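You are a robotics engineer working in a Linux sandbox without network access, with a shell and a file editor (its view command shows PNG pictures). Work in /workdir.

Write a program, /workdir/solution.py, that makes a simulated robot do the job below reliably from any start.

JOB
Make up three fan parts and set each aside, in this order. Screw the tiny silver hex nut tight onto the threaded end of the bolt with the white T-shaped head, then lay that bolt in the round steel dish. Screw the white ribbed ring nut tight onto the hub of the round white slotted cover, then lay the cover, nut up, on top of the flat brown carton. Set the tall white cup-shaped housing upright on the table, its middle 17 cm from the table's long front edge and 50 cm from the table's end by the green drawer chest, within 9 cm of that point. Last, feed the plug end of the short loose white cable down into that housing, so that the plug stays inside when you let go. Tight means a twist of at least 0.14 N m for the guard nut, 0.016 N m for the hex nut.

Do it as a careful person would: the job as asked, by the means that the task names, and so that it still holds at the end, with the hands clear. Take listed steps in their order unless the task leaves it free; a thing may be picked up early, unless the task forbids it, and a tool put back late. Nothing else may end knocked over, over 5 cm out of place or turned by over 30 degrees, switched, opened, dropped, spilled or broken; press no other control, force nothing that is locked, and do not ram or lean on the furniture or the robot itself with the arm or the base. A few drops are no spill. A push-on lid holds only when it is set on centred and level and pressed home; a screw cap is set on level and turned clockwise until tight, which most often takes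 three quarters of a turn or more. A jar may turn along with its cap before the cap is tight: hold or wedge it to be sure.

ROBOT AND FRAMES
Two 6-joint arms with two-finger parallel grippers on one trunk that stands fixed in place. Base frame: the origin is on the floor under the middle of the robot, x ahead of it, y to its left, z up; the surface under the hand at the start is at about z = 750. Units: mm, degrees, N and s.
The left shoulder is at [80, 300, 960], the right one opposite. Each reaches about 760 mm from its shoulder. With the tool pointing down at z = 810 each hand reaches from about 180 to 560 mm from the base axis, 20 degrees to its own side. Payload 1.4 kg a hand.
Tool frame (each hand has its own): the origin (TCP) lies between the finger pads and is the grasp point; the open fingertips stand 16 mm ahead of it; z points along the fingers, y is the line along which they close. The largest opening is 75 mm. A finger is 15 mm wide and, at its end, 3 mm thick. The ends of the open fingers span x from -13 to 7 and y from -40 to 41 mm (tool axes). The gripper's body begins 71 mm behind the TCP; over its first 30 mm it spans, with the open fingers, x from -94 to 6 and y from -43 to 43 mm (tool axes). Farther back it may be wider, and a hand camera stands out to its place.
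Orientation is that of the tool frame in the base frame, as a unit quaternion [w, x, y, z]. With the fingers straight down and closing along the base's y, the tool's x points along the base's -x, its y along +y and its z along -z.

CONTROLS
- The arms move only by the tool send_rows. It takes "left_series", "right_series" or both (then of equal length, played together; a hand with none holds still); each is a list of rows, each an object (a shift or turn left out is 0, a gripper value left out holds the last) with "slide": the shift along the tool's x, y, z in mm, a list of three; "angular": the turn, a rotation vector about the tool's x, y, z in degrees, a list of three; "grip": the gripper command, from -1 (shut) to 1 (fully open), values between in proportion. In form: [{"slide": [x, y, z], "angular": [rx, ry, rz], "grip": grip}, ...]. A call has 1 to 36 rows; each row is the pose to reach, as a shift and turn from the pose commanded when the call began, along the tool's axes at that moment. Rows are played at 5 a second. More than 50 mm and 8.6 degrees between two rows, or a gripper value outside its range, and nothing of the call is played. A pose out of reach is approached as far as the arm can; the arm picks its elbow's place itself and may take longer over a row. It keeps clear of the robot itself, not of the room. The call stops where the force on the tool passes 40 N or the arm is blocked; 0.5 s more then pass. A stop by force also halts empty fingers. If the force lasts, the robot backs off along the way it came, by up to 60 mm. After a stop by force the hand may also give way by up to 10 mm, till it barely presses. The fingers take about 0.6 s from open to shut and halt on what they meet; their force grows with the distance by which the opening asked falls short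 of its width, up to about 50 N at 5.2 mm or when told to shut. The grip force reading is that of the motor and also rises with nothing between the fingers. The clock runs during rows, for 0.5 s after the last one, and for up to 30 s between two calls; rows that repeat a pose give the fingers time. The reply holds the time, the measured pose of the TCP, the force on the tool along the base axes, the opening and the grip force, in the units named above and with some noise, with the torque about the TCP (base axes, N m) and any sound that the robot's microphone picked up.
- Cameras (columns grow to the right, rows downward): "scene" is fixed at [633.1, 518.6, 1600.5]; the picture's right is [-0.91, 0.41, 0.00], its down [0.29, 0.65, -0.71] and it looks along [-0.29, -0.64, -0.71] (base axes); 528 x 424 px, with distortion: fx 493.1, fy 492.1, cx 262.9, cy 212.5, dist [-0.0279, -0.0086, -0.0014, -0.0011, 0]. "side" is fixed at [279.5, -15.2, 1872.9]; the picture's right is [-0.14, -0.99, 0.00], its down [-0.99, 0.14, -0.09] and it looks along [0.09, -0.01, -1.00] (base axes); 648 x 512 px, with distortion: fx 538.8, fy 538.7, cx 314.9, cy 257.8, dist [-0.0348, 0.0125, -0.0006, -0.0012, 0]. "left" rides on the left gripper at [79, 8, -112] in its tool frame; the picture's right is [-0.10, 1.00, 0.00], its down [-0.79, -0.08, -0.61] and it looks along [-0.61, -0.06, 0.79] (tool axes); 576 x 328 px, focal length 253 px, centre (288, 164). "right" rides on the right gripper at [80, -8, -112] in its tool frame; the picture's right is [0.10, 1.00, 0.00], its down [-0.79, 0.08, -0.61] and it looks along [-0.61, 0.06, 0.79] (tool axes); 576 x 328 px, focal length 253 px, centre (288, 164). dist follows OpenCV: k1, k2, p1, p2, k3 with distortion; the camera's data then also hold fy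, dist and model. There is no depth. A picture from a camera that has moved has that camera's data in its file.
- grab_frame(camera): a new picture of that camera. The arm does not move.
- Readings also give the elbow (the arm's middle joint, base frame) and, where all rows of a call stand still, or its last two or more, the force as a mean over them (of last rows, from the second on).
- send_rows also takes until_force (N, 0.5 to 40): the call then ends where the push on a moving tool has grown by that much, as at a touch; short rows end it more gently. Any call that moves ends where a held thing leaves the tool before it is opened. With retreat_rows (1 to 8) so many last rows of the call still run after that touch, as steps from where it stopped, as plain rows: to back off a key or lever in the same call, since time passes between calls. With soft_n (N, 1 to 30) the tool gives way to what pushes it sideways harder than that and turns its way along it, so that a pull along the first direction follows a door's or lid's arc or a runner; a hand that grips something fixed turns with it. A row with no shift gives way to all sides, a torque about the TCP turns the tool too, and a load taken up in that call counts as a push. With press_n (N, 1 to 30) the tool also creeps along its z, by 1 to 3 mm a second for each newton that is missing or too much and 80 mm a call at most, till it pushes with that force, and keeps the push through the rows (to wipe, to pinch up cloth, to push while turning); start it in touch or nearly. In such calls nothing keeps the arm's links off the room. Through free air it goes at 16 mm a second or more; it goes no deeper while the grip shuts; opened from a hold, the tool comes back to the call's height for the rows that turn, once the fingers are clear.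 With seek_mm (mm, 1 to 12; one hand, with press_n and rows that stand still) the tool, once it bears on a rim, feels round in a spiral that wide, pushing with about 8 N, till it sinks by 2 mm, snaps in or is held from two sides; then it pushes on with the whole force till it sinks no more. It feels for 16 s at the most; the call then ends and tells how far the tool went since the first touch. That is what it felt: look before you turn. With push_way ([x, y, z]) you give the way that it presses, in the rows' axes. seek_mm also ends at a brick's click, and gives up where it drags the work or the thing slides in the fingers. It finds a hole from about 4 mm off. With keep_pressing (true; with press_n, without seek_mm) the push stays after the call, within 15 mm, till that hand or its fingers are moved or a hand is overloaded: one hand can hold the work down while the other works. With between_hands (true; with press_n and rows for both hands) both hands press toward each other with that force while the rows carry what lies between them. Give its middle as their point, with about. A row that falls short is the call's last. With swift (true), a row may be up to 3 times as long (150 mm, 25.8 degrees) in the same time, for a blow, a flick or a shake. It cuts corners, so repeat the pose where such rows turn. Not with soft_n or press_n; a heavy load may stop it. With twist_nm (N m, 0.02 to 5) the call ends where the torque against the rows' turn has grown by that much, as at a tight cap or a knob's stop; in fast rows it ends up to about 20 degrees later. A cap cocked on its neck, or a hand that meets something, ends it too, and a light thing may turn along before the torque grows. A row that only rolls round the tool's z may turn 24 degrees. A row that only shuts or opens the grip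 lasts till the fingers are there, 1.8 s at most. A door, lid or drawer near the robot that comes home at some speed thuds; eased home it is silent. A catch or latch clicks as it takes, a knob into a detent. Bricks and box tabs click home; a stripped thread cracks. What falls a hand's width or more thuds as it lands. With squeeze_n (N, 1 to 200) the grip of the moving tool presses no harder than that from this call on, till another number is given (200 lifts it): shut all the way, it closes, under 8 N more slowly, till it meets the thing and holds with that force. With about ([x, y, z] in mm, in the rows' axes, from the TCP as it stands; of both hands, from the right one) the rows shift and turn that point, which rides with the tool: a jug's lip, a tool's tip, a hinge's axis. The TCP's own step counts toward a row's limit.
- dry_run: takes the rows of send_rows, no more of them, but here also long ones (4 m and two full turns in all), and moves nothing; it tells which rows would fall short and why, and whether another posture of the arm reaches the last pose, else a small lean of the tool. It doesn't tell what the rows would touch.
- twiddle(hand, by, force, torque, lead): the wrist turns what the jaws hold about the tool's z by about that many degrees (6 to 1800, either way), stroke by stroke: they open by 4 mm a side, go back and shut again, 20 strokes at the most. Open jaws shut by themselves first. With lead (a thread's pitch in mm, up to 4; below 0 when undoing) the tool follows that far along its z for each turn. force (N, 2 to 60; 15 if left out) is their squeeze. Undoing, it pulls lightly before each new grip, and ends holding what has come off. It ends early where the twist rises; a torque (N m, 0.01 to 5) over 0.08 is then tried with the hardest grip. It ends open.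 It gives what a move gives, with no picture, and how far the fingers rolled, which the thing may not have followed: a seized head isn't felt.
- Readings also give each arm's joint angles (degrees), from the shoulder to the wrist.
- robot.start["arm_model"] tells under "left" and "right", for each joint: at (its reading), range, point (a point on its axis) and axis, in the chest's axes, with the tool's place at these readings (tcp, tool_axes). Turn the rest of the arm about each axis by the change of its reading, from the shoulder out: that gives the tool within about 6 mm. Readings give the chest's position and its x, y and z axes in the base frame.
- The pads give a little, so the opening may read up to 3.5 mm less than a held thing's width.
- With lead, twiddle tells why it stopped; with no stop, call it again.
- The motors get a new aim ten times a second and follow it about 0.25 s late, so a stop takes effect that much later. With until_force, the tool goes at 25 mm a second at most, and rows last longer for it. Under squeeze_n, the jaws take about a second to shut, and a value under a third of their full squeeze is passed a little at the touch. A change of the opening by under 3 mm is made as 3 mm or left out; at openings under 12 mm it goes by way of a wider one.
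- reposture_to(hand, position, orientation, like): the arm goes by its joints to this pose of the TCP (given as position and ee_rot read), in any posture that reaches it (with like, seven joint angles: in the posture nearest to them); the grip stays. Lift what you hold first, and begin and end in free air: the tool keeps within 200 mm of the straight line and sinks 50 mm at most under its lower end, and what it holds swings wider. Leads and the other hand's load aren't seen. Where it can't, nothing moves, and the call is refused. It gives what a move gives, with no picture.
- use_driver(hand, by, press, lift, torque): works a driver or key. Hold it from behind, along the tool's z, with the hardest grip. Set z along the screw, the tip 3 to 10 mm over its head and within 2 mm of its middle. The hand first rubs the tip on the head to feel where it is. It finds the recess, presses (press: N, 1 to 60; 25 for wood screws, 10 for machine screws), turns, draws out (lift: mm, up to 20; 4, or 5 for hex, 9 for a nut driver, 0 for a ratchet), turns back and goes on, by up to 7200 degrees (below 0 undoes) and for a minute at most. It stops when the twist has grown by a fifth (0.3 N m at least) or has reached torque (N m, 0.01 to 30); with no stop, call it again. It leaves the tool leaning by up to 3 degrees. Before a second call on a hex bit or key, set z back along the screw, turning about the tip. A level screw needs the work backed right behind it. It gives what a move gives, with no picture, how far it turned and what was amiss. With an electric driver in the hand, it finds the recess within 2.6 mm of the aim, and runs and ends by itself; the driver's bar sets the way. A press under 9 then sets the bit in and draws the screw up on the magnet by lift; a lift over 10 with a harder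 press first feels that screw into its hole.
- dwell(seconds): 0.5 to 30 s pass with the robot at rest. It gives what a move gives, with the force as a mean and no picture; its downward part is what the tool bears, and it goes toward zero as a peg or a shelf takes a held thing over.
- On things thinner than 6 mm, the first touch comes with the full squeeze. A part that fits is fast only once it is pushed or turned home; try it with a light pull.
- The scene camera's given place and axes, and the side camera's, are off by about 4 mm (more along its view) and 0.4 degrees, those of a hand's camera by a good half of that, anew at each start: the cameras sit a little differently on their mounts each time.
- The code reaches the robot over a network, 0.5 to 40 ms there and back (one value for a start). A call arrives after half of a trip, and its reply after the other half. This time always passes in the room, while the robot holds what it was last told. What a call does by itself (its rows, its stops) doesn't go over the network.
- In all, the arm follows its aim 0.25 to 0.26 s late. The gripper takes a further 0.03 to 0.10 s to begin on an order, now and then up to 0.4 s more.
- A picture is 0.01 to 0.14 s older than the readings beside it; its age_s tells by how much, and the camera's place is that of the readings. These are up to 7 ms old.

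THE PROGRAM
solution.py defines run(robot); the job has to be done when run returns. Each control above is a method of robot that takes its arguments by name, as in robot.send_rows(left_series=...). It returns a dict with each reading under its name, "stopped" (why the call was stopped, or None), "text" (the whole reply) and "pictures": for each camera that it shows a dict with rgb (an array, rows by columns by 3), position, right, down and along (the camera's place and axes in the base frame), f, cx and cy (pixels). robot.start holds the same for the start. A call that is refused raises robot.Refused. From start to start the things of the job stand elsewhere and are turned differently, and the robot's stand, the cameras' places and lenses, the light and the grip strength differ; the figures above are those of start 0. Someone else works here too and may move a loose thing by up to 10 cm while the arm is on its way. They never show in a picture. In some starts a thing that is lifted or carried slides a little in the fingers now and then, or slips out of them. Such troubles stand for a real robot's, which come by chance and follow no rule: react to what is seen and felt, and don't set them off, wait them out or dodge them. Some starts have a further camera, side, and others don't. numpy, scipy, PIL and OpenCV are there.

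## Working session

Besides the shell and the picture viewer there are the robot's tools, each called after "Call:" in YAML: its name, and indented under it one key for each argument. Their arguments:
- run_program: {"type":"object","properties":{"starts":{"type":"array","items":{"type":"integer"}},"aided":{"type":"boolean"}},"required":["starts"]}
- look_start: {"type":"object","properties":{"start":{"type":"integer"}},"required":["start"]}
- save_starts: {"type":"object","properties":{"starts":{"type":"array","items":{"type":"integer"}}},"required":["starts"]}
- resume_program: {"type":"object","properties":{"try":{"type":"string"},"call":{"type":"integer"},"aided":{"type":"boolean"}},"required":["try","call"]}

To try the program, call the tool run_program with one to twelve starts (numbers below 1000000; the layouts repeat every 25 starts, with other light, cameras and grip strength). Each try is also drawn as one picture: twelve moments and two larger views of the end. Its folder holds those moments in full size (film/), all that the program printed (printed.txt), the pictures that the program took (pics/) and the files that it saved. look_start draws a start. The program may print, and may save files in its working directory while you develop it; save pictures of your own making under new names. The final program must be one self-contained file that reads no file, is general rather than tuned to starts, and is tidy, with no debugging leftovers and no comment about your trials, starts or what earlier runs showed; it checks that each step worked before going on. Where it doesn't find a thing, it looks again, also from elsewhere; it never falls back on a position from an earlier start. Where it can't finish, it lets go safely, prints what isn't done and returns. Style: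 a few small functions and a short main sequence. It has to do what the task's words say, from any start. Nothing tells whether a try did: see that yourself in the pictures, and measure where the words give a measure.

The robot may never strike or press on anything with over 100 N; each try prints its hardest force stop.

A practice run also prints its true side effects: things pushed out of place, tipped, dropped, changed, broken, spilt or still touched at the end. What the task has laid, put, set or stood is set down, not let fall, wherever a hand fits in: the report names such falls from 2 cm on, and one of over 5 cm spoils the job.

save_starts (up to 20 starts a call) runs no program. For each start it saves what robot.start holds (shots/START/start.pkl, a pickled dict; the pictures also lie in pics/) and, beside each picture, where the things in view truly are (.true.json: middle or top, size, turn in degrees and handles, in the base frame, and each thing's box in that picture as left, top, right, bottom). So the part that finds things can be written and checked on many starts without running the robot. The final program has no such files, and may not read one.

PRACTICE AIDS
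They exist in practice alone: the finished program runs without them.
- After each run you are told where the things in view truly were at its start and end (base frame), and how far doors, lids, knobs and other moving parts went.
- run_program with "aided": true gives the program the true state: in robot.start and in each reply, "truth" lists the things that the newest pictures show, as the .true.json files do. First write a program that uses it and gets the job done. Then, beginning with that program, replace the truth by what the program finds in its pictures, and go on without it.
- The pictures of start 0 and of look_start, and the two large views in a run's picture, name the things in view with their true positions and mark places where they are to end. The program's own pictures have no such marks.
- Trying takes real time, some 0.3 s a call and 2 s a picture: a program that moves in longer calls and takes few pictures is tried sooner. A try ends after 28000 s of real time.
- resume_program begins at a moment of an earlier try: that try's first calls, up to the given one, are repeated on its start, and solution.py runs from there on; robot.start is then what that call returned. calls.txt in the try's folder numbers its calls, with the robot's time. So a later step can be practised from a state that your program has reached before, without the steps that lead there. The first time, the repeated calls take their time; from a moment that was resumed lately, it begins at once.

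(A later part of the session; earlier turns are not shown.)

Call:
run_program:
  starts: [250,251,252,253,255,256,257,263,264,265,266,269]

```text
start 250: the program ran to its end; ended at 1019 s after 477 calls; force stops 0; side effects: none; picture: runs/043_start250/film.png
truly, at the start (base frame, mm): wing bolt middle [310.0, 41.0, 755.0], turned 0.0 degrees; steel screw dish top [570.0, 0.0, 751.0], turned -90.0 degrees; front cover middle [343.0, -184.0, 765.0], turned -136.0 degrees; flat carton middle [350.0, 190.0, 775.0], turned 0.0 degrees; motor cowl middle [546.0, -222.0, 831.0], turned -150.0 degrees; table's front leaf top [310.0, -30.0, 750.0], turned -90.0 degrees; cable plug middle [387.0, -392.0, 753.0], turned 80.0 degrees; white cable middle [393.0, -294.0, 752.0]; insulating tape middle [490.0, 310.0, 759.0], turned -90.0 degrees; pliers middle [301.0, 362.0, 758.0], turned 0.0 degrees; paint brush middle [560.0, 405.0, 757.0], turned 7.0 degrees; crank wheel middle [309.0, -532.0, 785.0], turned to 0.0 degrees (shut 0.0, open 360.0); hex nut middle [310.0, -70.0, 753.0], turned -90.0 degrees; guard nut middle [390.0, -50.0, 757.0], turned -90.0 degrees; fan motor middle [313.0, -573.0, 789.0], turned -90.0 degrees; swing knob middle [617.0, -489.0, 758.0], turned -113.0 degrees
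truly, at the end (base frame, mm): wing bolt middle [563.0, 4.0, 758.0], turned 56.0 degrees; steel screw dish top [570.0, 0.0, 751.0], turned -90.0 degrees; front cover middle [317.0, 182.0, 813.0], turned 174.0 degrees; flat carton middle [350.0, 190.0, 775.0], turned 0.0 degrees; motor cowl middle [366.0, -61.0, 831.0], turned -109.0 degrees; table's front leaf top [310.0, -30.0, 750.0], turned -90.0 degrees; cable plug middle [366.0, -72.0, 770.0], turned -161.0 degrees; crank wheel middle [309.0, -532.0, 785.0], turned to 0.0 degrees (shut 0.0, open 360.0); pliers middle [301.0, 362.0, 758.0], turned 0.0 degrees; fan motor middle [313.0, -573.0, 789.0], turned -90.0 degrees; white motor lead middle [280.0, -604.0, 762.0]; yellow motor lead middle [278.0, -603.0, 758.0]; red motor lead middle [288.0, -606.0, 758.0]; blue motor lead middle [280.0, -609.0, 754.0]; guard nut middle [322.0, 182.0, 826.0], turned -124.0 degrees; motor shaft middle [350.0, -684.0, 789.0], turned to -0.1 degrees (shut 0.0, open 360.0)
truly, parts that move: crank wheel turns from 0 (shut) to 360 (open) degrees: 0 at the start, 0 to 0 on the way, 0 at the end; motor shaft turns from 0 (shut) to 360 (open) degrees: -0.1 at the start, -0.1 to -0.1 on the way, -0.1 at the end
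The job is done.

start 251: the program ran to its end; ended at 1102 s after 553 calls; force stops 0; side effects: none; picture: runs/043_start251/film.png
truly, at the start (base frame, mm): wing bolt middle [310.0, 91.0, 755.0], turned 0.0 degrees; steel screw dish top [570.0, 50.0, 751.0], turned -90.0 degrees; front cover middle [359.0, -120.0, 765.0], turned -180.0 degrees; flat carton middle [350.0, 240.0, 775.0], turned 0.0 degrees; motor cowl middle [546.0, -172.0, 831.0], turned -150.0 degrees; table's front leaf top [310.0, 20.0, 750.0], turned -90.0 degrees; cable plug middle [337.0, -399.0, 753.0], turned 43.0 degrees; white cable middle [401.0, -324.0, 752.0]; insulating tape middle [490.0, 360.0, 759.0], turned -90.0 degrees; pliers middle [301.0, 412.0, 758.0], turned 0.0 degrees; crank wheel middle [309.0, -482.0, 785.0], turned to 0.0 degrees (shut 0.0, open 360.0); fan motor middle [313.0, -523.0, 789.0], turned -90.0 degrees; paint brush middle [560.0, 455.0, 757.0], turned 7.0 degrees; swing knob middle [617.0, -439.0, 758.0], turned -113.0 degrees; hex nut middle [310.0, -20.0, 753.0], turned -90.0 degrees; black wire middle [608.0, -504.0, 753.0]
truly, at the end (base frame, mm): wing bolt middle [564.0, 51.0, 757.0], turned 66.0 degrees; steel screw dish top [570.0, 50.0, 751.0], turned -90.0 degrees; front cover middle [339.0, 240.0, 814.0], turned 137.0 degrees; flat carton middle [350.0, 240.0, 775.0], turned 0.0 degrees; motor cowl middle [361.0, -17.0, 831.0], turned -124.0 degrees; table's front leaf top [310.0, 20.0, 750.0], turned -90.0 degrees; cable plug middle [366.0, -29.0, 771.0], turned -158.0 degrees; crank wheel middle [309.0, -482.0, 785.0], turned to 0.0 degrees (shut 0.0, open 360.0); pliers middle [301.0, 412.0, 758.0],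 turned 0.0 degrees; fan motor middle [313.0, -523.0, 789.0], turned -90.0 degrees; white motor lead middle [280.0, -554.0, 762.0]; yellow motor lead middle [278.0, -553.0, 758.0]; red motor lead middle [288.0, -556.0, 758.0]; guard nut middle [343.0, 237.0, 827.0], turned -102.0 degrees; blue motor lead middle [280.0, -559.0, 754.0]; motor shaft middle [350.0, -634.0, 789.0], turned to -0.1 degrees (shut 0.0, open 360.0)
truly, parts that move: crank wheel turns from 0 (shut) to 360 (open) degrees: 0 at the start, 0 to 0 on the way, 0 at the end; motor shaft turns from 0 (shut) to 360 (open) degrees: -0.1 at the start, -0.1 to -0.1 on the way, -0.1 at the end
The job is done.

start 252: the program ran to its end; ended at 1607 s after 708 calls; force stops 0; side effects: none; picture: runs/043_start252/film.png
truly, at the start (base frame, mm): wing bolt middle [360.0, 41.0, 755.0], turned 0.0 degrees; steel screw dish top [620.0, 0.0, 751.0], turned -90.0 degrees; front cover middle [346.0, -174.0, 765.0], turned -155.0 degrees; flat carton middle [400.0, 190.0, 775.0], turned 0.0 degrees; motor cowl middle [596.0, -222.0, 831.0], turned -150.0 degrees; table's front leaf top [360.0, -30.0, 750.0], turned -90.0 degrees; cable plug middle [455.0, -260.0, 753.0], turned 102.0 degrees; white cable middle [387.0, -238.0, 754.0]; pliers middle [351.0, 362.0, 758.0], turned 0.0 degrees; insulating tape middle [540.0, 310.0, 759.0], turned -90.0 degrees; crank wheel middle [359.0, -532.0, 785.0], turned to 0.0 degrees (shut 0.0, open 360.0); hex nut middle [360.0, -70.0, 753.0], turned -90.0 degrees; paint brush middle [610.0, 405.0, 757.0], turned 7.0 degrees; guard nut middle [440.0, -50.0, 757.0], turned -90.0 degrees; fan motor middle [363.0, -573.0, 789.0], turned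 -90.0 degrees; swing knob middle [667.0, -489.0, 758.0], turned -113.0 degrees
truly, at the end (base frame, mm): wing bolt middle [621.0, -2.0, 758.0], turned 63.0 degrees; steel screw dish top [620.0, 0.0, 751.0], turned -90.0 degrees; front cover middle [388.0, 191.0, 815.0], turned 130.0 degrees; flat carton middle [400.0, 190.0, 775.0], turned 0.0 degrees; motor cowl middle [416.0, -61.0, 831.0], turned -108.0 degrees; table's front leaf top [360.0, -30.0, 750.0], turned -90.0 degrees; cable plug middle [415.0, -22.0, 769.0], turned -154.0 degrees; crank wheel middle [359.0, -532.0, 785.0], turned to 0.0 degrees (shut 0.0, open 360.0); pliers middle [351.0, 362.0, 758.0], turned 0.0 degrees; fan motor middle [363.0, -573.0, 789.0], turned -90.0 degrees; white motor lead middle [330.0, -604.0, 762.0]; yellow motor lead middle [328.0, -603.0, 758.0]; red motor lead middle [338.0, -606.0, 758.0]; blue motor lead middle [330.0, -609.0, 754.0]; guard nut middle [391.0, 188.0, 828.0], turned -116.0 degrees; motor shaft middle [400.0, -684.0, 789.0], turned to -0.1 degrees (shut 0.0, open 360.0)
truly, parts that move: crank wheel turns from 0 (shut) to 360 (open) degrees: 0 at the start, 0 to 0 on the way, 0 at the end; motor shaft turns from 0 (shut) to 360 (open) degrees: -0.1 at the start, -0.1 to -0.1 on the way, -0.1 at the end
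fit_hex_nut: stopped in row 3 (right hand): the held thing left the tool; the commanded pose is now the measured one
fit_hex_nut: stopped in row 3 (right hand): the held thing left the tool; the commanded pose is now the measured one
fit_hex_nut: stopped in row 3 (right hand): the held thing left the tool; the commanded pose is now the measured one
fit_hex_nut: stopped in row 1 (right hand): the held thing left the tool; the commanded pose is now the measured one
fit_hex_nut: stopped in row 3 (right hand): the held thing left the tool; the commanded pose is now the measured one
The job is done.

start 253: the program ran to its end; ended at 1274 s after 553 calls; force stops 0; side effects: none; picture: runs/043_start253/film.png
truly, at the start (base frame, mm): wing bolt middle [410.0, 141.0, 755.0], turned 0.0 degrees; steel screw dish top [670.0, 100.0, 751.0], turned -90.0 degrees; front cover middle [350.0, -72.0, 765.0], turned 107.0 degrees; flat carton middle [450.0, 290.0, 775.0], turned 0.0 degrees; motor cowl middle [646.0, -122.0, 831.0], turned -150.0 degrees; table's front leaf top [410.0, 70.0, 750.0], turned -90.0 degrees; cable plug middle [322.0, -183.0, 756.0], turned -132.0 degrees; crank wheel middle [409.0, -432.0, 785.0], turned to 0.0 degrees (shut 0.0, open 360.0); pliers middle [401.0, 462.0, 758.0], turned 0.0 degrees; fan motor middle [413.0, -473.0, 789.0], turned -90.0 degrees; white cable middle [261.0, -248.0, 720.0]; white motor lead middle [380.0, -504.0, 762.0]; yellow motor lead middle [378.0, -503.0, 758.0]; red motor lead middle [388.0, -506.0, 758.0]; blue motor lead middle [380.0, -509.0, 754.0]; insulating tape middle [590.0, 410.0, 759.0], turned -90.0 degrees
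truly, at the end (base frame, mm): wing bolt middle [666.0, 97.0, 757.0], turned 75.0 degrees; steel screw dish top [670.0, 100.0, 751.0], turned -90.0 degrees; front cover middle [437.0, 291.0, 815.0], turned 101.0 degrees; flat carton middle [450.0, 290.0, 775.0], turned 0.0 degrees; motor cowl middle [452.0, 40.0, 831.0], turned -131.0 degrees; table's front leaf top [410.0, 70.0, 750.0], turned -90.0 degrees; cable plug middle [417.0, -167.0, 757.0], turned -90.0 degrees; crank wheel middle [409.0, -432.0, 785.0], turned to 0.0 degrees (shut 0.0, open 360.0); white motor lead middle [380.0, -504.0, 762.0]; yellow motor lead middle [378.0, -503.0, 758.0]; red motor lead middle [388.0, -506.0, 758.0]; pliers middle [401.0, 462.0, 758.0], turned 0.0 degrees; blue motor lead middle [380.0, -509.0, 754.0]; fan motor middle [413.0, -473.0, 789.0], turned -90.0 degrees; guard nut middle [438.0, 286.0, 828.0], turned -6.0 degrees; white cable middle [415.0, -266.0, 764.0]
truly, parts that move: crank wheel turns from 0 (shut) to 360 (open) degrees: 0 at the start, 0 to 0 on the way, 0 at the end; motor shaft turns from 0 (shut) to 360 (open) degrees: -0.1 at the start, -0.1 to -0.1 on the way, -0.1 at the end
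feed_cable: the cable is no longer where it was
feed_cable: the cable is no longer where it was
feed_cable: the cable is no longer where it was
feed_cable: the cable is no longer where it was
feed_cable: the cable is no longer where it was
feed_cable: the cable is no longer where it was
feed_cable: the cable is no longer where it was
feed_cable: the cable is no longer where it was
Not done: feed the plug into the housing

start 255: the program ran to its end; ended at 1181 s after 523 calls; force stops 0; side effects: none; picture: runs/043_start255/film.png
truly, at the start (base frame, mm): wing bolt middle [360.0, 91.0, 755.0], turned 0.0 degrees; steel screw dish top [620.0, 50.0, 751.0], turned -90.0 degrees; front cover middle [401.0, -139.0, 765.0], turned -110.0 degrees; flat carton middle [400.0, 240.0, 775.0], turned 0.0 degrees; motor cowl middle [596.0, -172.0, 831.0], turned -150.0 degrees; table's front leaf top [360.0, 20.0, 750.0], turned -90.0 degrees; cable plug middle [279.0, -165.0, 753.0], turned 116.0 degrees; pliers middle [351.0, 412.0, 758.0], turned 0.0 degrees; insulating tape middle [540.0, 360.0, 759.0], turned -90.0 degrees; crank wheel middle [359.0, -482.0, 785.0], turned to 0.0 degrees (shut 0.0, open 360.0); fan motor middle [363.0, -523.0, 789.0], turned -90.0 degrees; plate screw middle [609.0, -399.0, 752.0], turned 171.0 degrees; paint brush middle [610.0, 455.0, 757.0], turned 7.0 degrees; white cable middle [226.0, -84.0, 743.0]; hex nut middle [360.0, -20.0, 753.0], turned -90.0 degrees; swing knob middle [667.0, -439.0, 758.0], turned -113.0 degrees
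truly, at the end (base frame, mm): wing bolt middle [618.0, 49.0, 758.0], turned 67.0 degrees; steel screw dish top [620.0, 50.0, 751.0], turned -90.0 degrees; front cover middle [392.0, 235.0, 813.0], turned -164.0 degrees; flat carton middle [400.0, 240.0, 775.0], turned 0.0 degrees; motor cowl middle [406.0, -9.0, 831.0], turned -131.0 degrees; table's front leaf top [360.0, 20.0, 750.0], turned -90.0 degrees; cable plug middle [412.0, -20.0, 772.0], turned -160.0 degrees; crank wheel middle [359.0, -482.0, 785.0], turned to 0.0 degrees (shut 0.0, open 360.0); pliers middle [351.0, 412.0, 758.0], turned 0.0 degrees; white motor lead middle [330.0, -554.0, 762.0]; yellow motor lead middle [328.0, -553.0, 758.0]; fan motor middle [363.0, -523.0, 789.0], turned -90.0 degrees; blue motor lead middle [330.0, -559.0, 754.0]; guard nut middle [397.0, 237.0, 826.0], turned -157.0 degrees; insulating tape middle [540.0, 360.0, 759.0], turned -90.0 degrees; white cable middle [370.0, -35.0, 854.0]
truly, parts that move: crank wheel turns from 0 (shut) to 360 (open) degrees: 0 at the start, 0 to 0 on the way, 0 at the end
fit_hex_nut: right hand out of reach, approached as far as the arm can: row 1 (row 1: the arm can't take that pose from this posture; short by 0.0 mm and 3.0 degrees)
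The job is done.

start 256: the program ran to its end; ended at 1204 s after 533 calls; force stops 0; side effects: none; picture: runs/043_start256/film.png
truly, at the start (base frame, mm): wing bolt middle [460.0, -9.0, 755.0], turned 0.0 degrees; steel screw dish top [705.0, -108.0, 751.0], turned -91.0 degrees; front cover middle [485.0, -273.0, 765.0], turned -7.0 degrees; flat carton middle [500.0, 140.0, 775.0], turned 0.0 degrees; motor cowl middle [696.0, -272.0, 831.0], turned -150.0 degrees; table's front leaf top [460.0, -80.0, 750.0], turned -90.0 degrees; cable plug middle [407.0, -502.0, 753.0], turned 147.0 degrees; pliers middle [451.0, 312.0, 758.0], turned 0.0 degrees; white cable middle [320.0, -459.0, 743.0]; hex nut middle [460.0, -120.0, 753.0], turned -90.0 degrees; insulating tape middle [640.0, 260.0, 759.0], turned -90.0 degrees; guard nut middle [540.0, -100.0, 757.0], turned -90.0 degrees; crank wheel middle [459.0, -582.0, 785.0], turned to 0.0 degrees (shut 0.0, open 360.0); paint brush middle [710.0, 355.0, 757.0], turned 7.0 degrees; fan motor middle [463.0, -623.0, 789.0], turned -90.0 degrees; yellow motor lead middle [428.0, -653.0, 758.0]
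truly, at the end (base frame, mm): wing bolt middle [696.0, -102.0, 757.0], turned 106.0 degrees; steel screw dish top [704.0, -108.0, 751.0], turned -91.0 degrees; front cover middle [469.0, 134.0, 814.0], turned -50.0 degrees; flat carton middle [500.0, 140.0, 775.0], turned 0.0 degrees; motor cowl middle [499.0, -111.0, 831.0], turned -160.0 degrees; table's front leaf top [460.0, -80.0, 750.0], turned -90.0 degrees; cable plug middle [504.0, -130.0, 772.0], turned -177.0 degrees; pliers middle [451.0, 312.0, 758.0], turned 0.0 degrees; crank wheel middle [459.0, -582.0, 785.0], turned to 0.0 degrees (shut 0.0, open 360.0); white motor lead middle [430.0, -654.0, 762.0]; yellow motor lead middle [428.0, -653.0, 758.0]; red motor lead middle [438.0, -656.0, 758.0]; blue motor lead middle [430.0, -659.0, 754.0]; fan motor middle [463.0, -623.0, 789.0], turned -90.0 degrees; white cable middle [456.0, -130.0, 852.0]; guard nut middle [466.0, 138.0, 827.0], turned -94.0 degrees
truly, parts that move: crank wheel turns from 0 (shut) to 360 (open) degrees: 0 at the start, 0 to 0 on the way, 0 at the end; motor shaft turns from 0 (shut) to 360 (open) degrees: -0.1 at the start, -0.1 to -0.1 on the way, -0.1 at the end
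The job is done.

start 257: the program ran to its end; ended at 1018 s after 512 calls; force stops 0; side effects: none; picture: runs/043_start257/film.png
truly, at the start (base frame, mm): wing bolt middle [310.0, -9.0, 755.0], turned 0.0 degrees; steel screw dish top [570.0, -50.0, 751.0], turned -90.0 degrees; front cover middle [327.0, -238.0, 765.0], turned -132.0 degrees; flat carton middle [350.0, 140.0, 775.0], turned 0.0 degrees; motor cowl middle [546.0, -272.0, 831.0], turned -150.0 degrees; table's front leaf top [310.0, -80.0, 750.0], turned -90.0 degrees; cable plug middle [216.0, -423.0, 753.0], turned -85.0 degrees; insulating tape middle [490.0, 260.0, 759.0], turned -90.0 degrees; pliers middle [301.0, 312.0, 758.0], turned 0.0 degrees; paint brush middle [560.0, 355.0, 757.0], turned 7.0 degrees; guard nut middle [390.0, -100.0, 757.0], turned -90.0 degrees; hex nut middle [310.0, -120.0, 753.0], turned -90.0 degrees; plate screw middle [562.0, -490.0, 752.0], turned -55.0 degrees; plate screw middle [559.0, -499.0, 752.0], turned 171.0 degrees; white cable middle [235.0, -519.0, 752.0]; crank wheel middle [309.0, -582.0, 785.0], turned to 0.0 degrees (shut 0.0, open 360.0)
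truly, at the end (base frame, mm): wing bolt middle [564.0, -48.0, 758.0], turned 53.0 degrees; steel screw dish top [570.0, -50.0, 751.0], turned -90.0 degrees; front cover middle [342.0, 142.0, 814.0], turned 138.0 degrees; flat carton middle [350.0, 140.0, 775.0], turned 0.0 degrees; motor cowl middle [363.0, -105.0, 831.0], turned -136.0 degrees; table's front leaf top [310.0, -80.0, 750.0], turned -90.0 degrees; cable plug middle [375.0, -85.0, 774.0], turned 19.0 degrees; pliers middle [301.0, 312.0, 758.0], turned 0.0 degrees; crank wheel middle [309.0, -582.0, 785.0], turned to 0.0 degrees (shut 0.0, open 360.0); fan motor middle [313.0, -623.0, 789.0], turned -90.0 degrees; white motor lead middle [280.0, -654.0, 762.0]; yellow motor lead middle [278.0, -653.0, 758.0]; red motor lead middle [288.0, -656.0, 758.0]; blue motor lead middle [280.0, -659.0, 754.0]; guard nut middle [346.0, 138.0, 827.0], turned -132.0 degrees; insulating tape middle [490.0, 260.0, 759.0], turned -90.0 degrees
truly, parts that move: crank wheel turns from 0 (shut) to 360 (open) degrees: 0 at the start, 0 to 0 on the way, 0 at the end; motor shaft turns from 0 (shut) to 360 (open) degrees: -0.1 at the start, -0.1 to -0.1 on the way, -0.1 at the end
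stand_housing: no arm can move the housing there
The job is done.

start 263: the program ran to its end; ended at 1016 s after 456 calls; force stops 0; side effects: none; picture: runs/043_start263/film.png
truly, at the start (base frame, mm): wing bolt middle [360.0, 41.0, 755.0], turned 0.0 degrees; steel screw dish top [620.0, 0.0, 751.0], turned -90.0 degrees; front cover middle [361.0, -186.0, 765.0], turned 157.0 degrees; flat carton middle [400.0, 190.0, 775.0], turned 0.0 degrees; motor cowl middle [596.0, -222.0, 831.0], turned -150.0 degrees; table's front leaf top [360.0, -30.0, 750.0], turned -90.0 degrees; cable plug middle [420.0, -360.0, 753.0], turned 52.0 degrees; pliers middle [351.0, 362.0, 758.0], turned 0.0 degrees; white cable middle [472.0, -276.0, 752.0]; insulating tape middle [540.0, 310.0, 759.0], turned -90.0 degrees; hex nut middle [360.0, -70.0, 753.0], turned -90.0 degrees; paint brush middle [610.0, 405.0, 757.0], turned 7.0 degrees; guard nut middle [440.0, -50.0, 757.0], turned -90.0 degrees; fan motor middle [363.0, -573.0, 789.0], turned -90.0 degrees; swing knob middle [667.0, -489.0, 758.0], turned -113.0 degrees; fan propeller middle [764.0, 248.0, 776.0], turned -50.0 degrees
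truly, at the end (base frame, mm): wing bolt middle [611.0, -1.0, 758.0], turned 62.0 degrees; steel screw dish top [620.0, 0.0, 751.0], turned -90.0 degrees; front cover middle [394.0, 194.0, 815.0], turned 97.0 degrees; flat carton middle [400.0, 190.0, 775.0], turned 0.0 degrees; motor cowl middle [405.0, -54.0, 831.0], turned -119.0 degrees; table's front leaf top [360.0, -30.0, 750.0], turned -90.0 degrees; cable plug middle [407.0, -61.0, 771.0], turned -163.0 degrees; pliers middle [351.0, 362.0, 758.0], turned 0.0 degrees; crank wheel middle [359.0, -532.0, 785.0], turned to 0.0 degrees (shut 0.0, open 360.0); fan motor middle [363.0, -573.0, 789.0], turned -90.0 degrees; white motor lead middle [330.0, -604.0, 762.0]; yellow motor lead middle [328.0, -603.0, 758.0]; red motor lead middle [338.0, -606.0, 758.0]; blue motor lead middle [330.0, -609.0, 754.0]; guard nut middle [395.0, 189.0, 828.0], turned -116.0 degrees; motor shaft middle [400.0, -684.0, 789.0], turned to -0.1 degrees (shut 0.0, open 360.0)
truly, parts that move: motor shaft turns from 0 (shut) to 360 (open) degrees: -0.1 at the start, -0.1 to -0.1 on the way, -0.1 at the end; crank wheel turns from 0 (shut) to 360 (open) degrees: 0 at the start, 0 to 0 on the way, 0 at the end
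The job is done.

start 264: the program ran to its end; ended at 1126 s after 506 calls; force stops 0; side effects: none; picture: runs/043_start264/film.png
truly, at the start (base frame, mm): wing bolt middle [360.0, 141.0, 755.0], turned 0.0 degrees; steel screw dish top [620.0, 100.0, 751.0], turned -90.0 degrees; front cover middle [390.0, -73.0, 765.0], turned -5.0 degrees; flat carton middle [400.0, 290.0, 775.0], turned 0.0 degrees; motor cowl middle [596.0, -122.0, 831.0], turned -150.0 degrees; table's front leaf top [360.0, 70.0, 750.0], turned -90.0 degrees; cable plug middle [279.0, -210.0, 753.0], turned 116.0 degrees; crank wheel middle [359.0, -432.0, 785.0], turned to 0.0 degrees (shut 0.0, open 360.0); fan motor middle [363.0, -473.0, 789.0], turned -90.0 degrees; pliers middle [351.0, 462.0, 758.0], turned 0.0 degrees; insulating tape middle [540.0, 410.0, 759.0], turned -90.0 degrees; white motor lead middle [330.0, -504.0, 762.0]; red motor lead middle [338.0, -506.0, 758.0]; yellow motor lead middle [328.0, -503.0, 758.0]; white cable middle [226.0, -129.0, 743.0]; guard nut middle [440.0, 50.0, 757.0], turned -90.0 degrees
truly, at the end (base frame, mm): wing bolt middle [616.0, 104.0, 758.0], turned 75.0 degrees; steel screw dish top [620.0, 100.0, 751.0], turned -90.0 degrees; front cover middle [393.0, 284.0, 814.0], turned -69.0 degrees; flat carton middle [400.0, 290.0, 775.0], turned 0.0 degrees; motor cowl middle [424.0, 34.0, 831.0], turned -103.0 degrees; table's front leaf top [360.0, 70.0, 750.0], turned -90.0 degrees; cable plug middle [426.0, 26.0, 775.0], turned -108.0 degrees; crank wheel middle [359.0, -432.0, 785.0], turned to 0.0 degrees (shut 0.0, open 360.0); pliers middle [351.0, 462.0, 758.0], turned 0.0 degrees; white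 motor lead middle [330.0, -504.0, 762.0]; yellow motor lead middle [328.0, -503.0, 758.0]; blue motor lead middle [330.0, -509.0, 754.0]; guard nut middle [391.0, 288.0, 827.0], turned -106.0 degrees; fan motor middle [363.0, -473.0, 789.0], turned -90.0 degrees; insulating tape middle [540.0, 410.0, 759.0], turned -90.0 degrees; paint brush middle [610.0, 505.0, 757.0], turned 7.0 degrees
truly, parts that move: crank wheel turns from 0 (shut) to 360 (open) degrees: 0 at the start, 0 to 0 on the way, 0 at the end; motor shaft turns from 0 (shut) to 360 (open) degrees: -0.1 at the start, -0.1 to -0.1 on the way, -0.1 at the end
The job is done.

start 265: the program ran to its end; ended at 1057 s after 472 calls; force stops 0; side effects: none; picture: runs/043_start265/film.png
truly, at the start (base frame, mm): wing bolt middle [410.0, 41.0, 755.0], turned 0.0 degrees; steel screw dish top [670.0, 0.0, 751.0], turned -90.0 degrees; front cover middle [439.0, -209.0, 765.0], turned -58.0 degrees; flat carton middle [450.0, 190.0, 775.0], turned 0.0 degrees; motor cowl middle [646.0, -222.0, 831.0], turned -150.0 degrees; table's front leaf top [410.0, -30.0, 750.0], turned -90.0 degrees; cable plug middle [393.0, -361.0, 753.0], turned 102.0 degrees; white cable middle [362.0, -268.0, 752.0]; pliers middle [401.0, 362.0, 758.0], turned 0.0 degrees; insulating tape middle [590.0, 310.0, 759.0], turned -90.0 degrees; crank wheel middle [409.0, -532.0, 785.0], turned to 0.0 degrees (shut 0.0, open 360.0); hex nut middle [410.0, -70.0, 753.0], turned -90.0 degrees; guard nut middle [490.0, -50.0, 757.0], turned -90.0 degrees; fan motor middle [413.0, -573.0, 789.0], turned -90.0 degrees; paint brush middle [660.0, 405.0, 757.0], turned 7.0 degrees; swing knob middle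 [717.0, -489.0, 758.0], turned -113.0 degrees
truly, at the end (base frame, mm): wing bolt middle [663.0, -5.0, 758.0], turned 56.0 degrees; steel screw dish top [670.0, 0.0, 751.0], turned -90.0 degrees; front cover middle [392.0, 179.0, 814.0], turned -91.0 degrees; flat carton middle [450.0, 190.0, 775.0], turned 0.0 degrees; motor cowl middle [445.0, -62.0, 831.0], turned -134.0 degrees; table's front leaf top [410.0, -30.0, 750.0], turned -90.0 degrees; cable plug middle [464.0, -64.0, 772.0], turned 61.0 degrees; crank wheel middle [409.0, -532.0, 785.0], turned to 0.0 degrees (shut 0.0, open 360.0); pliers middle [401.0, 362.0, 758.0], turned 0.0 degrees; fan motor middle [413.0, -573.0, 789.0], turned -90.0 degrees; guard nut middle [392.0, 185.0, 826.0], turned -19.0 degrees; motor shaft middle [450.0, -684.0, 789.0], turned to -0.1 degrees (shut 0.0, open 360.0); insulating tape middle [590.0, 310.0, 759.0], turned -90.0 degrees
truly, parts that move: crank wheel turns from 0 (shut) to 360 (open) degrees: 0 at the start, 0 to 0 on the way, 0 at the end; motor shaft turns from 0 (shut) to 360 (open) degrees: -0.1 at the start, -0.1 to -0.1 on the way, -0.1 at the end
The job is done.

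start 266: the program ran to its end; ended at 1199 s after 520 calls; force stops 0; side effects: none; picture: runs/043_start266/film.png
truly, at the start (base frame, mm): wing bolt middle [410.0, 141.0, 755.0], turned 0.0 degrees; steel screw dish top [670.0, 100.0, 751.0], turned -90.0 degrees; front cover middle [387.0, -105.0, 765.0], turned 59.0 degrees; flat carton middle [450.0, 290.0, 775.0], turned 0.0 degrees; motor cowl middle [646.0, -122.0, 831.0], turned -150.0 degrees; table's front leaf top [410.0, 70.0, 750.0], turned -90.0 degrees; cable plug middle [443.0, -277.0, 753.0], turned 27.0 degrees; crank wheel middle [409.0, -432.0, 785.0], turned to 0.0 degrees (shut 0.0, open 360.0); pliers middle [401.0, 462.0, 758.0], turned 0.0 degrees; white cable middle [525.0, -222.0, 752.0]; fan motor middle [413.0, -473.0, 789.0], turned -90.0 degrees; white motor lead middle [380.0, -504.0, 762.0]; yellow motor lead middle [378.0, -503.0, 758.0]; red motor lead middle [388.0, -506.0, 758.0]; blue motor lead middle [380.0, -509.0, 754.0]; insulating tape middle [590.0, 410.0, 759.0], turned -90.0 degrees
truly, at the end (base frame, mm): wing bolt middle [666.0, 99.0, 757.0], turned 74.0 degrees; steel screw dish top [670.0, 100.0, 751.0], turned -90.0 degrees; front cover middle [440.0, 282.0, 814.0], turned -45.0 degrees; flat carton middle [450.0, 290.0, 775.0], turned 0.0 degrees; motor cowl middle [448.0, 37.0, 831.0], turned -129.0 degrees; table's front leaf top [410.0, 70.0, 750.0], turned -90.0 degrees; cable plug middle [437.0, 55.0, 774.0], turned -19.0 degrees; crank wheel middle [409.0, -432.0, 785.0], turned to 0.0 degrees (shut 0.0, open 360.0); white motor lead middle [380.0, -504.0, 762.0]; pliers middle [401.0, 462.0, 758.0], turned 0.0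 degrees; yellow motor lead middle [378.0, -503.0, 758.0]; blue motor lead middle [380.0, -509.0, 754.0]; fan motor middle [413.0, -473.0, 789.0], turned -90.0 degrees; guard nut middle [436.0, 286.0, 826.0], turned 71.0 degrees; motor shaft middle [450.0, -584.0, 789.0], turned to -0.1 degrees (shut 0.0, open 360.0); insulating tape middle [590.0, 410.0, 759.0], turned -90.0 degrees
truly, parts that move: crank wheel turns from 0 (shut) to 360 (open) degrees: 0 at the start, 0 to 0 on the way, 0 at the end; motor shaft turns from 0 (shut) to 360 (open) degrees: -0.1 at the start, -0.1 to -0.1 on the way, -0.1 at the end
The job is done.

start 269: the program ran to its end; ended at 1129 s after 497 calls; force stops 0; side effects: none; picture: runs/043_start269/film.png
truly, at the start (base frame, mm): wing bolt middle [360.0, 91.0, 755.0], turned 0.0 degrees; steel screw dish top [620.0, 50.0, 751.0], turned -90.0 degrees; front cover middle [408.0, -130.0, 765.0], turned 92.0 degrees; flat carton middle [400.0, 240.0, 775.0], turned 0.0 degrees; motor cowl middle [596.0, -172.0, 831.0], turned -150.0 degrees; table's front leaf top [360.0, 20.0, 750.0], turned -90.0 degrees; cable plug middle [468.0, -284.0, 753.0], turned -118.0 degrees; white cable middle [432.0, -376.0, 752.0]; pliers middle [351.0, 412.0, 758.0], turned 0.0 degrees; insulating tape middle [540.0, 360.0, 759.0], turned -90.0 degrees; crank wheel middle [359.0, -482.0, 785.0], turned to 0.0 degrees (shut 0.0, open 360.0); fan motor middle [363.0, -523.0, 789.0], turned -90.0 degrees; paint brush middle [610.0, 455.0, 757.0], turned 7.0 degrees; hex nut middle [360.0, -20.0, 753.0], turned -90.0 degrees; swing knob middle [667.0, -439.0, 758.0], turned -113.0 degrees; guard nut middle [440.0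, 0.0, 757.0], turned -90.0 degrees
truly, at the end (base frame, mm): wing bolt middle [613.0, 50.0, 758.0], turned 69.0 degrees; steel screw dish top [620.0, 50.0, 751.0], turned -90.0 degrees; front cover middle [393.0, 241.0, 815.0], turned 63.0 degrees; flat carton middle [400.0, 240.0, 775.0], turned 0.0 degrees; motor cowl middle [405.0, -14.0, 831.0], turned -132.0 degrees; table's front leaf top [360.0, 20.0, 750.0], turned -90.0 degrees; cable plug middle [414.0, -27.0, 771.0], turned -163.0 degrees; crank wheel middle [359.0, -482.0, 785.0], turned to 0.0 degrees (shut 0.0, open 360.0); pliers middle [351.0, 412.0, 758.0], turned 0.0 degrees; white motor lead middle [330.0, -554.0, 762.0]; yellow motor lead middle [328.0, -553.0, 758.0]; fan motor middle [363.0, -523.0, 789.0], turned -90.0 degrees; guard nut middle [391.0, 237.0, 828.0], turned 173.0 degrees; insulating tape middle [540.0, 360.0, 759.0], turned -90.0 degrees; white cable middle [370.0, -42.0, 851.0]
truly, parts that move: crank wheel turns from 0 (shut) to 360 (open) degrees: 0 at the start, 0 to 0 on the way, 0 at the end; motor shaft turns from 0 (shut) to 360 (open) degrees: -0.1 at the start, -0.1 to -0.1 on the way, -0.1 at the end
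The job is done.
```

```bash
cd /workdir; sed -n 1409,1634p solution.py
```

```text
PLUG_DROP = 155  # about how far the plug's tip hangs below fingers that hold the cable's other end


def cable_grasps(arm, picks):
    """Poses that grip the cable at one of these points of it, each with the cable's own pose there, x toward its nearer end."""
    points = arm.bench.cable
    for pick, about, lean in product(picks, (180, 0), (0, 12, 24)):
        yaw = bearing(points[min(pick + 2, len(points) - 1)] - points[max(pick - 2, 0)]) + (180 if pick < 19 else 0)
        place = pose(points[pick], turn([0, 0, yaw]))
        grasp = pose(points[pick], downward(yaw + about, lean)) @ pose(-PAD)
        fingers = apply(grasp, [[0, 0, 0], [0, 0, -42], [-40, 0, -42]]) * [1, 1, 0] + (TABLE + 55) * UP
        if arm.bench.room(fingers).min() > 48 and first_clear(arm, [grasp], (HOVER, -8)) is not None:
            yield grasp, place


def grip_cable(arm, grasp, place):
    hover(arm, grasp, GRIPS[CABLE].opening)
    grid = apply(place, level_grid((0, 0), (20, 34), 1, 0))
    across = slender(*located_view(arm).sample(grid, CABLE.layer), 19, 0.35)[:, 14:27].mean(1)
    if across.max() < 0.5:
        raise Trouble("the cable is no longer where it was")
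    aside = place[:3, 1] * min(np.nonzero(across > 0.5)[0] - 34, key=abs)
    grasp, place = shifted(grasp, aside), shifted(place, aside)
    land(arm, grasp, 4)
    arm.grip(0, squeeze_n=200)
    if not GRIPS[CABLE].least < arm.opening < GRIPS[CABLE].most:
        raise Trouble("the fingers missed the cable")
    arm.load = Load(CABLE, inverse(arm.tool) @ place, arm.tool, np.zeros((1, 4)))
    del arm.bench.places[CABLE]
    arm.bench.cable = np.zeros((0, 3))
    arm.glide(shifted(grasp, HOVER * UP), 12)


def cable_release(arm, held):
    """The pose at which a hand leaves the cable stretched out on the open table, or None."""
    middle = np.array([arm.bench.front + 135, arm.bench.end - 790, CABLE.height])
    frames = (pose(middle + 80 * heading(way), turn([0, 0, way])) @ inverse(held) for way in (-90, 90, -120, 120, 180))
    return first_clear(arm, frames, (HOVER, -8))


def lay_cable_out(arm):
    """Draw the held cable out straight and let go of it. Where it hangs, its free end touches down first."""
    release = cable_release(arm, arm.load.held)
    if release is None:
        return put_aside(arm)
    end = release @ arm.load.held
    if arm.tool[2, 3] > TABLE + PLUG_DROP:
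        arm.travel(shifted(release, (PLUG_DROP + 20) * UP - 120 * end[:3, 0]))
        arm.glide(shifted(release, HOVER * UP), 10)
    set_down(arm, release)
    arm.bench.places[CABLE] = pose(apply(end, [-80, 0, 0]))


def take_cable(arm):
    """Grip the cable near its bare end. Where that end is out of reach, first draw the cable out by its other end."""
    for _ in range(3):
        look_at(arm, CABLE)
        count = len(arm.bench.cable)
        for grasp, place in cable_grasps(arm, [count - 6] if count > CABLE_POINTS else []):
            return grip_cable(arm, grasp, place)
        for grasp, place in cable_grasps(arm, range(3, min(count, 19), 3)):
            if cable_release(arm, inverse(grasp) @ place) is not None:
                grip_cable(arm, grasp, place)
                lay_cable_out(arm)
                break
    raise Trouble("the cable's end is not to be reached")


def dangling(arm, point, lean, roll):
    """The hand's pose at a point, rolled so that its camera sees what hangs from the fingers."""
    return pose(point, downward(arm.outward(pose(point)), lean) @ turn([0, 0, roll]))


def below_hand(arm, frame):
    """About where the plug's tip hangs: the stiff cable leaves the fingers sideways and then bends down."""
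    return frame[:3, 3] - 50 * (frame @ arm.load.held)[:3, 0] * [1, 1, 0] + 8 * heading(arm.outward(frame)) - PLUG_DROP * UP


def against(arm, backdrop, height, lean, roll):
    """The hand's pose at which its camera sees the plug in front of this point of the table."""
    frame = dangling(arm, np.r_[backdrop, height], lean, roll)
    camera = (frame @ arm.mount)[:3, 3]
    behind = meet_level(pose(camera), below_hand(arm, frame) - camera)
    return dangling(arm, np.r_[2 * backdrop - behind[:2], height], lean, roll)


def hanging_plug(arm, views):
    """Where the plug's tip hangs (tool axes), or None. The cable is what stays white as the table passes behind it."""
    masks = []
    for view in views:
        tool = view.camera @ inverse(arm.mount)
        grid = apply(pose(below_hand(arm, tool), turn([0, 0, arm.outward(tool)])), level_grid((0, 0), 45, 1, 0))
        masks.append(cv2.dilate(slender(*view.sample(grid, CABLE.layer), 27), np.ones((9, 9))))
    count, labels, sizes, _ = cv2.connectedComponentsWithStats(np.uint8(np.median(masks, 0)))
    if count < 2 or sizes[1:, cv2.CC_STAT_AREA].max() < 600:
        return None
    points = grid[labels == 1 + sizes[1:, cv2.CC_STAT_AREA].argmax()]
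    remote = norm(view.pixels(points) - view.pixels(tool[:3, 3]), axis=1)
    tip = points[remote > remote.max() - 8].mean(0)
    return apply(inverse(tool), tip)


def steady_view(arm, frame):
    arm.travel(frame)
    arm.grip(0)
    return View(arm)


def lower_cable(arm, above, top):
    """Lower the plug into the housing, then the fingers to its mouth, and let go."""
    lows = (pose(np.r_[(3 * top + above[:3, 3])[:2] / 4, z], above[:3, :3]) for z in range(885, 940, 10))
    low = first_clear(arm, lows)
    if low is None:
        raise Unreachable("the fingers don't get down to the housing")
    arm.glide(shifted(above, -110 * UP), 6)
    arm.glide(low, 6)
    if arm.opening < GRIPS[CABLE].least:
        raise Trouble("the cable has slipped from the fingers")
    arm.grip(30)
    arm.load = None
    arm.glide(shifted(low, 130 * UP), 10)


def plug_over(arm, top):
    """The hand's pose that lets the plug hang over a point, leaning far enough to reach there and to see the plug."""
    roll, farthest = np.copysign(90, arm.angles[5]), top + 40 * heading(arm.outward(pose(top)))
    backdrops = np.array([arm.bench.front, arm.bench.end]) + [(150, -790), (110, -740), (160, -690)]
    leans = [lean for lean in range(28, 71, 6) if arm.solve(dangling(arm, farthest, lean, roll)) is not None]
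    for lean in leans[:5:2]:
        tip = hanging_plug(arm, [steady_view(arm, against(arm, backdrop, top[2], lean, roll)) for backdrop in backdrops])
        if tip is not None:
            axes = dangling(arm, top, lean, roll)[:3, :3]
            return pose(top - axes @ tip * [1, 1, 0], axes)
    raise Trouble("the plug is not to be seen below the hand")


def aim_plug(arm):
    """Hold the plug over the housing, also after that was moved. Returns the hand's pose and the point aimed at."""
    for _ in range(3):
        top = np.r_[arm.bench.places[HOUSING][:2, 3], HOUSING.bulk[3] + PLUG_DROP + 35]
        above = plug_over(arm, top)
        if not arm.bench.notice(HOUSING, [steady_view(arm, above)], top):
            break
        if norm(arm.bench.places[HOUSING][:2, 3] - top[:2]) < 20:
            return above, top
        if not housing_placed(arm.bench):
            break
    raise Trouble("the housing is no longer at its place")


def feed_cable(bench):
    """Let the cable hang from its bare end, see where the plug is, and lower that to the housing's floor."""
    arm = bench.right
    stand_housing(bench)
    take_cable(arm)
    above, top = aim_plug(arm)
    lower_cable(arm, above, top)
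    stand_housing(bench)
    if len(trace_cable(search_views(arm), top, 130, bench.front)):
        raise Trouble("the cable lies beside the housing")


# ---------------------------------------------------------------- the job

def recover(bench):
    """After a mishap: note where a dropped thing may lie, set down what is still held and draw the hands back."""
    for arm in (bench.right, bench.left):
        if arm.load and arm.opening < GRIPS[arm.load.kind].least:
            kind, arm.load = arm.load.kind, None
            bench.places[kind] = pose(np.r_[arm.tool[:2, 3], kind.height])
        if not arm.load:
            back_off(arm)
    for arm in (bench.right, bench.left):
        if not arm.load or arm.load.kind in (BOLT, HEX_NUT):
            park(arm)
    for arm in (bench.right, bench.left):
        if arm.load and arm.load.kind is CABLE:
            lay_cable_out(arm)
        put_aside(arm)
        park(arm)


def let_go(bench):
    """The last resort: lower what a hand still holds until it rests on something, and open the fingers."""
    for arm in bench.arms:
        if arm.load:
            height, arm.load = arm.aimed[2, 3] - arm.load.grasp[2, 3], None
            try:
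                arm.glide(shifted(arm.aimed, -height * UP), 5)
            finally:
                back_off(arm)


def succeeds(action, bench):
    """Whether an action gets through; if not, say why."""
    try:
        action(bench)
        return True
    except (Trouble, bench.robot.Refused, ValueError, LookupError, cv2.error) as trouble:
        print(f"{action.__name__}: {trouble}")
        return False


def attempt(step, bench, tries=8):
    for _ in range(tries):
        if succeeds(step, bench):
            return True
        if not any(succeeds(remedy, bench) for remedy in (recover, recover, recover, let_go, let_go)):
            break
    return False


STEPS = {fit_hex_nut: "screw the hex nut onto the bolt", lay_bolt_in_dish: "lay the bolt in the dish",
         fit_ring_nut: "screw the ring nut onto the cover", lay_cover_on_carton: "lay the cover on the carton",
         stand_housing: "stand the housing at its place", feed_cable: "feed the plug into the housing"}


def run(robot):
    bench = Bench(robot)
    left_to_do = dict(STEPS)
    if attempt(Bench.survey, bench, 2):
        for step in STEPS:
            if not attempt(step, bench):
                break
            del left_to_do[step]
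    print("Not done: " + "; ".join(left_to_do.values()) if left_to_do else "The job is done.")
```

View /workdir/runs/043_start253/film.png

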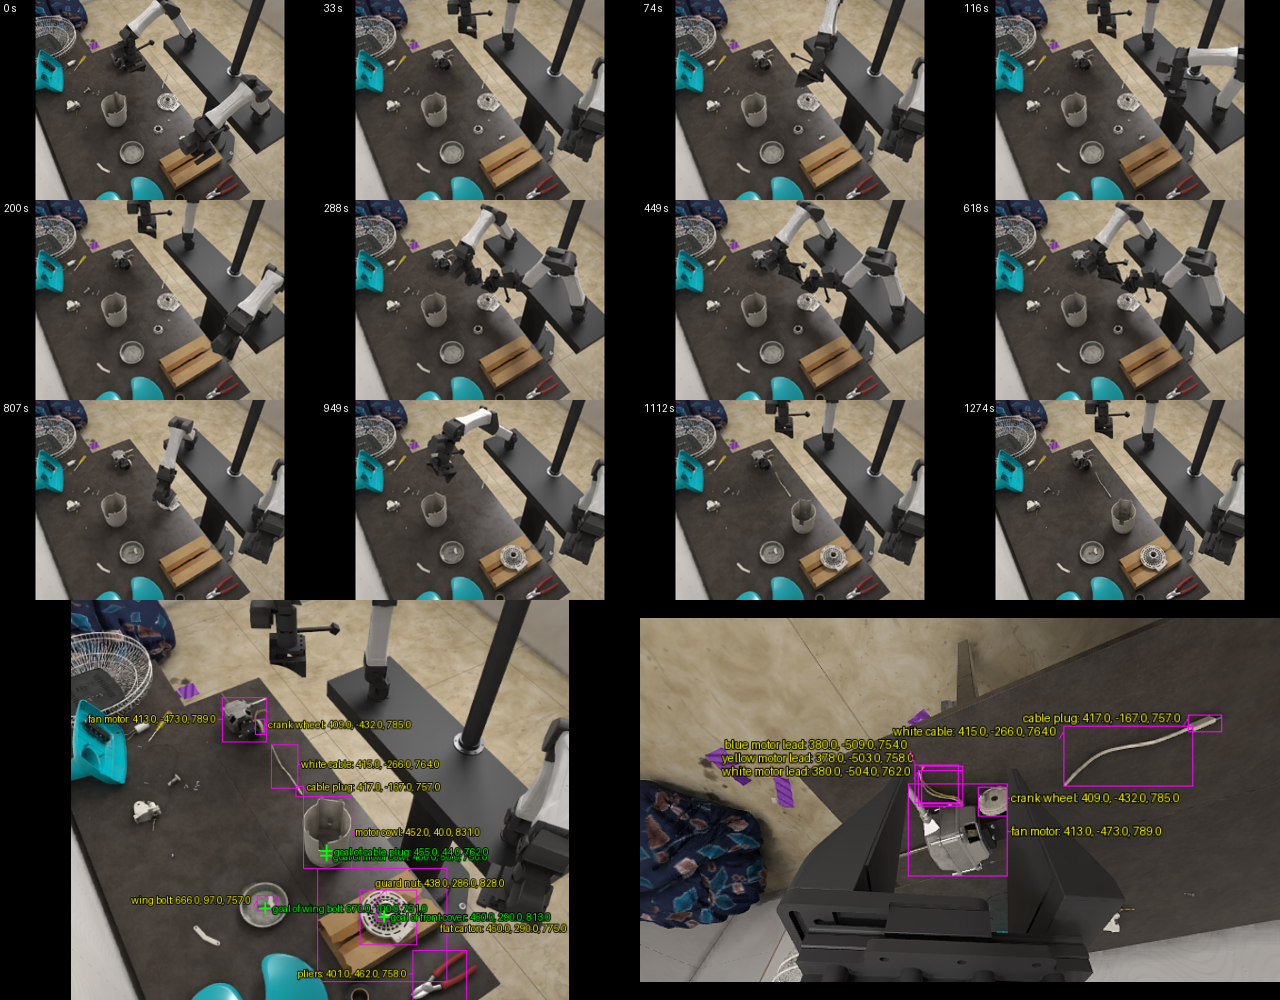

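```bash
cd /workdir; tail -n 130 runs/043_start253/calls.txt | cut -c1-170; cat dev/pp.py
```

```text
424 972.1 s send_rows
425 974.7 s send_rows
426 975.8 s send_rows
427 977.6 s send_rows
428 979.7 s send_rows
429 983.2 s send_rows
430 983.2 s grab_frame
431 986.6 s send_rows
432 986.7 s grab_frame
433 988.1 s dry_run
434 991.3 s send_rows
435 991.3 s grab_frame
436 992.4 s dry_run
437 995.4 s send_rows
438 995.4 s grab_frame
439 1000.0 s send_rows
440 1000.0 s grab_frame
441 1002.7 s send_rows
442 1006.0 s send_rows
443 1008.0 s send_rows
444 1009.9 s send_rows
445 1012.1 s send_rows
446 1015.1 s send_rows
447 1016.8 s send_rows
448 1019.4 s send_rows
449 1020.5 s send_rows
450 1022.3 s send_rows
451 1024.4 s send_rows
452 1028.4 s send_rows
453 1028.4 s grab_frame
454 1034.1 s send_rows
455 1034.2 s grab_frame
456 1036.8 s send_rows
457 1038.8 s send_rows
458 1040.5 s send_rows
459 1040.5 s dry_run
460 1042.5 s send_rows
461 1047.7 s send_rows
462 1049.9 s send_rows
463 1054.7 s send_rows
464 1054.7 s grab_frame
465 1059.7 s send_rows
466 1059.7 s grab_frame
467 1065.4 s send_rows
468 1065.5 s grab_frame
469 1068.2 s send_rows
470 1070.1 s send_rows
471 1071.7 s send_rows
472 1071.7 s dry_run
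473 1073.6 s send_rows
474 1078.8 s send_rows
475 1081.0 s send_rows
476 1085.8 s send_rows
477 1085.8 s grab_frame
478 1090.8 s send_rows
479 1090.8 s grab_frame
480 1096.6 s send_rows
481 1096.6 s grab_frame
482 1099.5 s send_rows
483 1101.4 s send_rows
484 1103.0 s send_rows
485 1103.0 s dry_run
486 1105.0 s send_rows
487 1110.2 s send_rows
488 1112.3 s send_rows
489 1117.1 s send_rows
490 1117.2 s grab_frame
491 1122.2 s send_rows
492 1122.2 s grab_frame
493 1128.1 s send_rows
494 1128.2 s grab_frame
495 1131.0 s send_rows
496 1133.0 s send_rows
497 1134.5 s send_rows
498 1134.6 s dry_run
499 1136.5 s send_rows
500 1141.7 s send_rows
501 1143.9 s send_rows
502 1148.7 s send_rows
503 1148.8 s grab_frame
504 1154.0 s send_rows
505 1154.0 s grab_frame
506 1160.0 s send_rows
507 1160.1 s grab_frame
508 1163.1 s send_rows
509 1165.0 s send_rows
510 1166.6 s send_rows
511 1166.6 s dry_run
512 1168.6 s send_rows
513 1173.7 s send_rows
514 1175.9 s send_rows
515 1180.7 s send_rows
516 1180.8 s grab_frame
517 1186.1 s send_rows
518 1186.1 s grab_frame
519 1192.2 s send_rows
520 1192.3 s grab_frame
521 1195.4 s send_rows
522 1197.3 s send_rows
523 1198.9 s send_rows
524 1198.9 s dry_run
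525 1200.9 s send_rows
526 1206.0 s send_rows
527 1208.2 s send_rows
528 1213.0 s send_rows
529 1213.1 s grab_frame
530 1218.4 s send_rows
531 1218.4 s grab_frame
532 1224.6 s send_rows
533 1224.7 s grab_frame
534 1227.8 s send_rows
535 1229.8 s send_rows
536 1231.3 s send_rows
537 1231.3 s dry_run
538 1233.3 s send_rows
539 1238.5 s send_rows
540 1240.7 s send_rows
541 1245.5 s send_rows
542 1245.5 s grab_frame
543 1251.1 s send_rows
544 1251.2 s grab_frame
545 1257.5 s send_rows
546 1257.5 s grab_frame
547 1260.8 s send_rows
548 1262.8 s send_rows
549 1264.3 s send_rows
550 1264.3 s dry_run
551 1266.3 s send_rows
552 1271.5 s send_rows
553 1273.6 s send_rows
"pp.py run n,n,n [zoom cols]: saved pictures of a run (by call number) -> v/a.png"
import sys,glob,cv2,os
sys.path.append('/workdir');from mont import mont
run=sys.argv[1];z=float(sys.argv[3]) if len(sys.argv)>3 else .8;cols=int(sys.argv[4]) if len(sys.argv)>4 else 3
num=lambda f:int(os.path.basename(f).split('_')[0])
F=sorted((f for f in glob.glob(f'/workdir/runs/{run}/pics/*.png') if num(f)),key=num)
C=[int(l.split()[0]) for l in open(f'/workdir/runs/{run}/calls.txt') if 'grab_frame' in l]
P=dict(zip(C,F));ims=[];lab=[]
for n in sys.argv[2].split(','):
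    ims.append(cv2.resize(cv2.imread(P[int(n)]),None,fx=z,fy=z,interpolation=cv2.INTER_AREA if z<1 else cv2.INTER_CUBIC));lab.append(n)
cv2.imwrite('/workdir/v/a.png',mont(ims,cols,lab))
```

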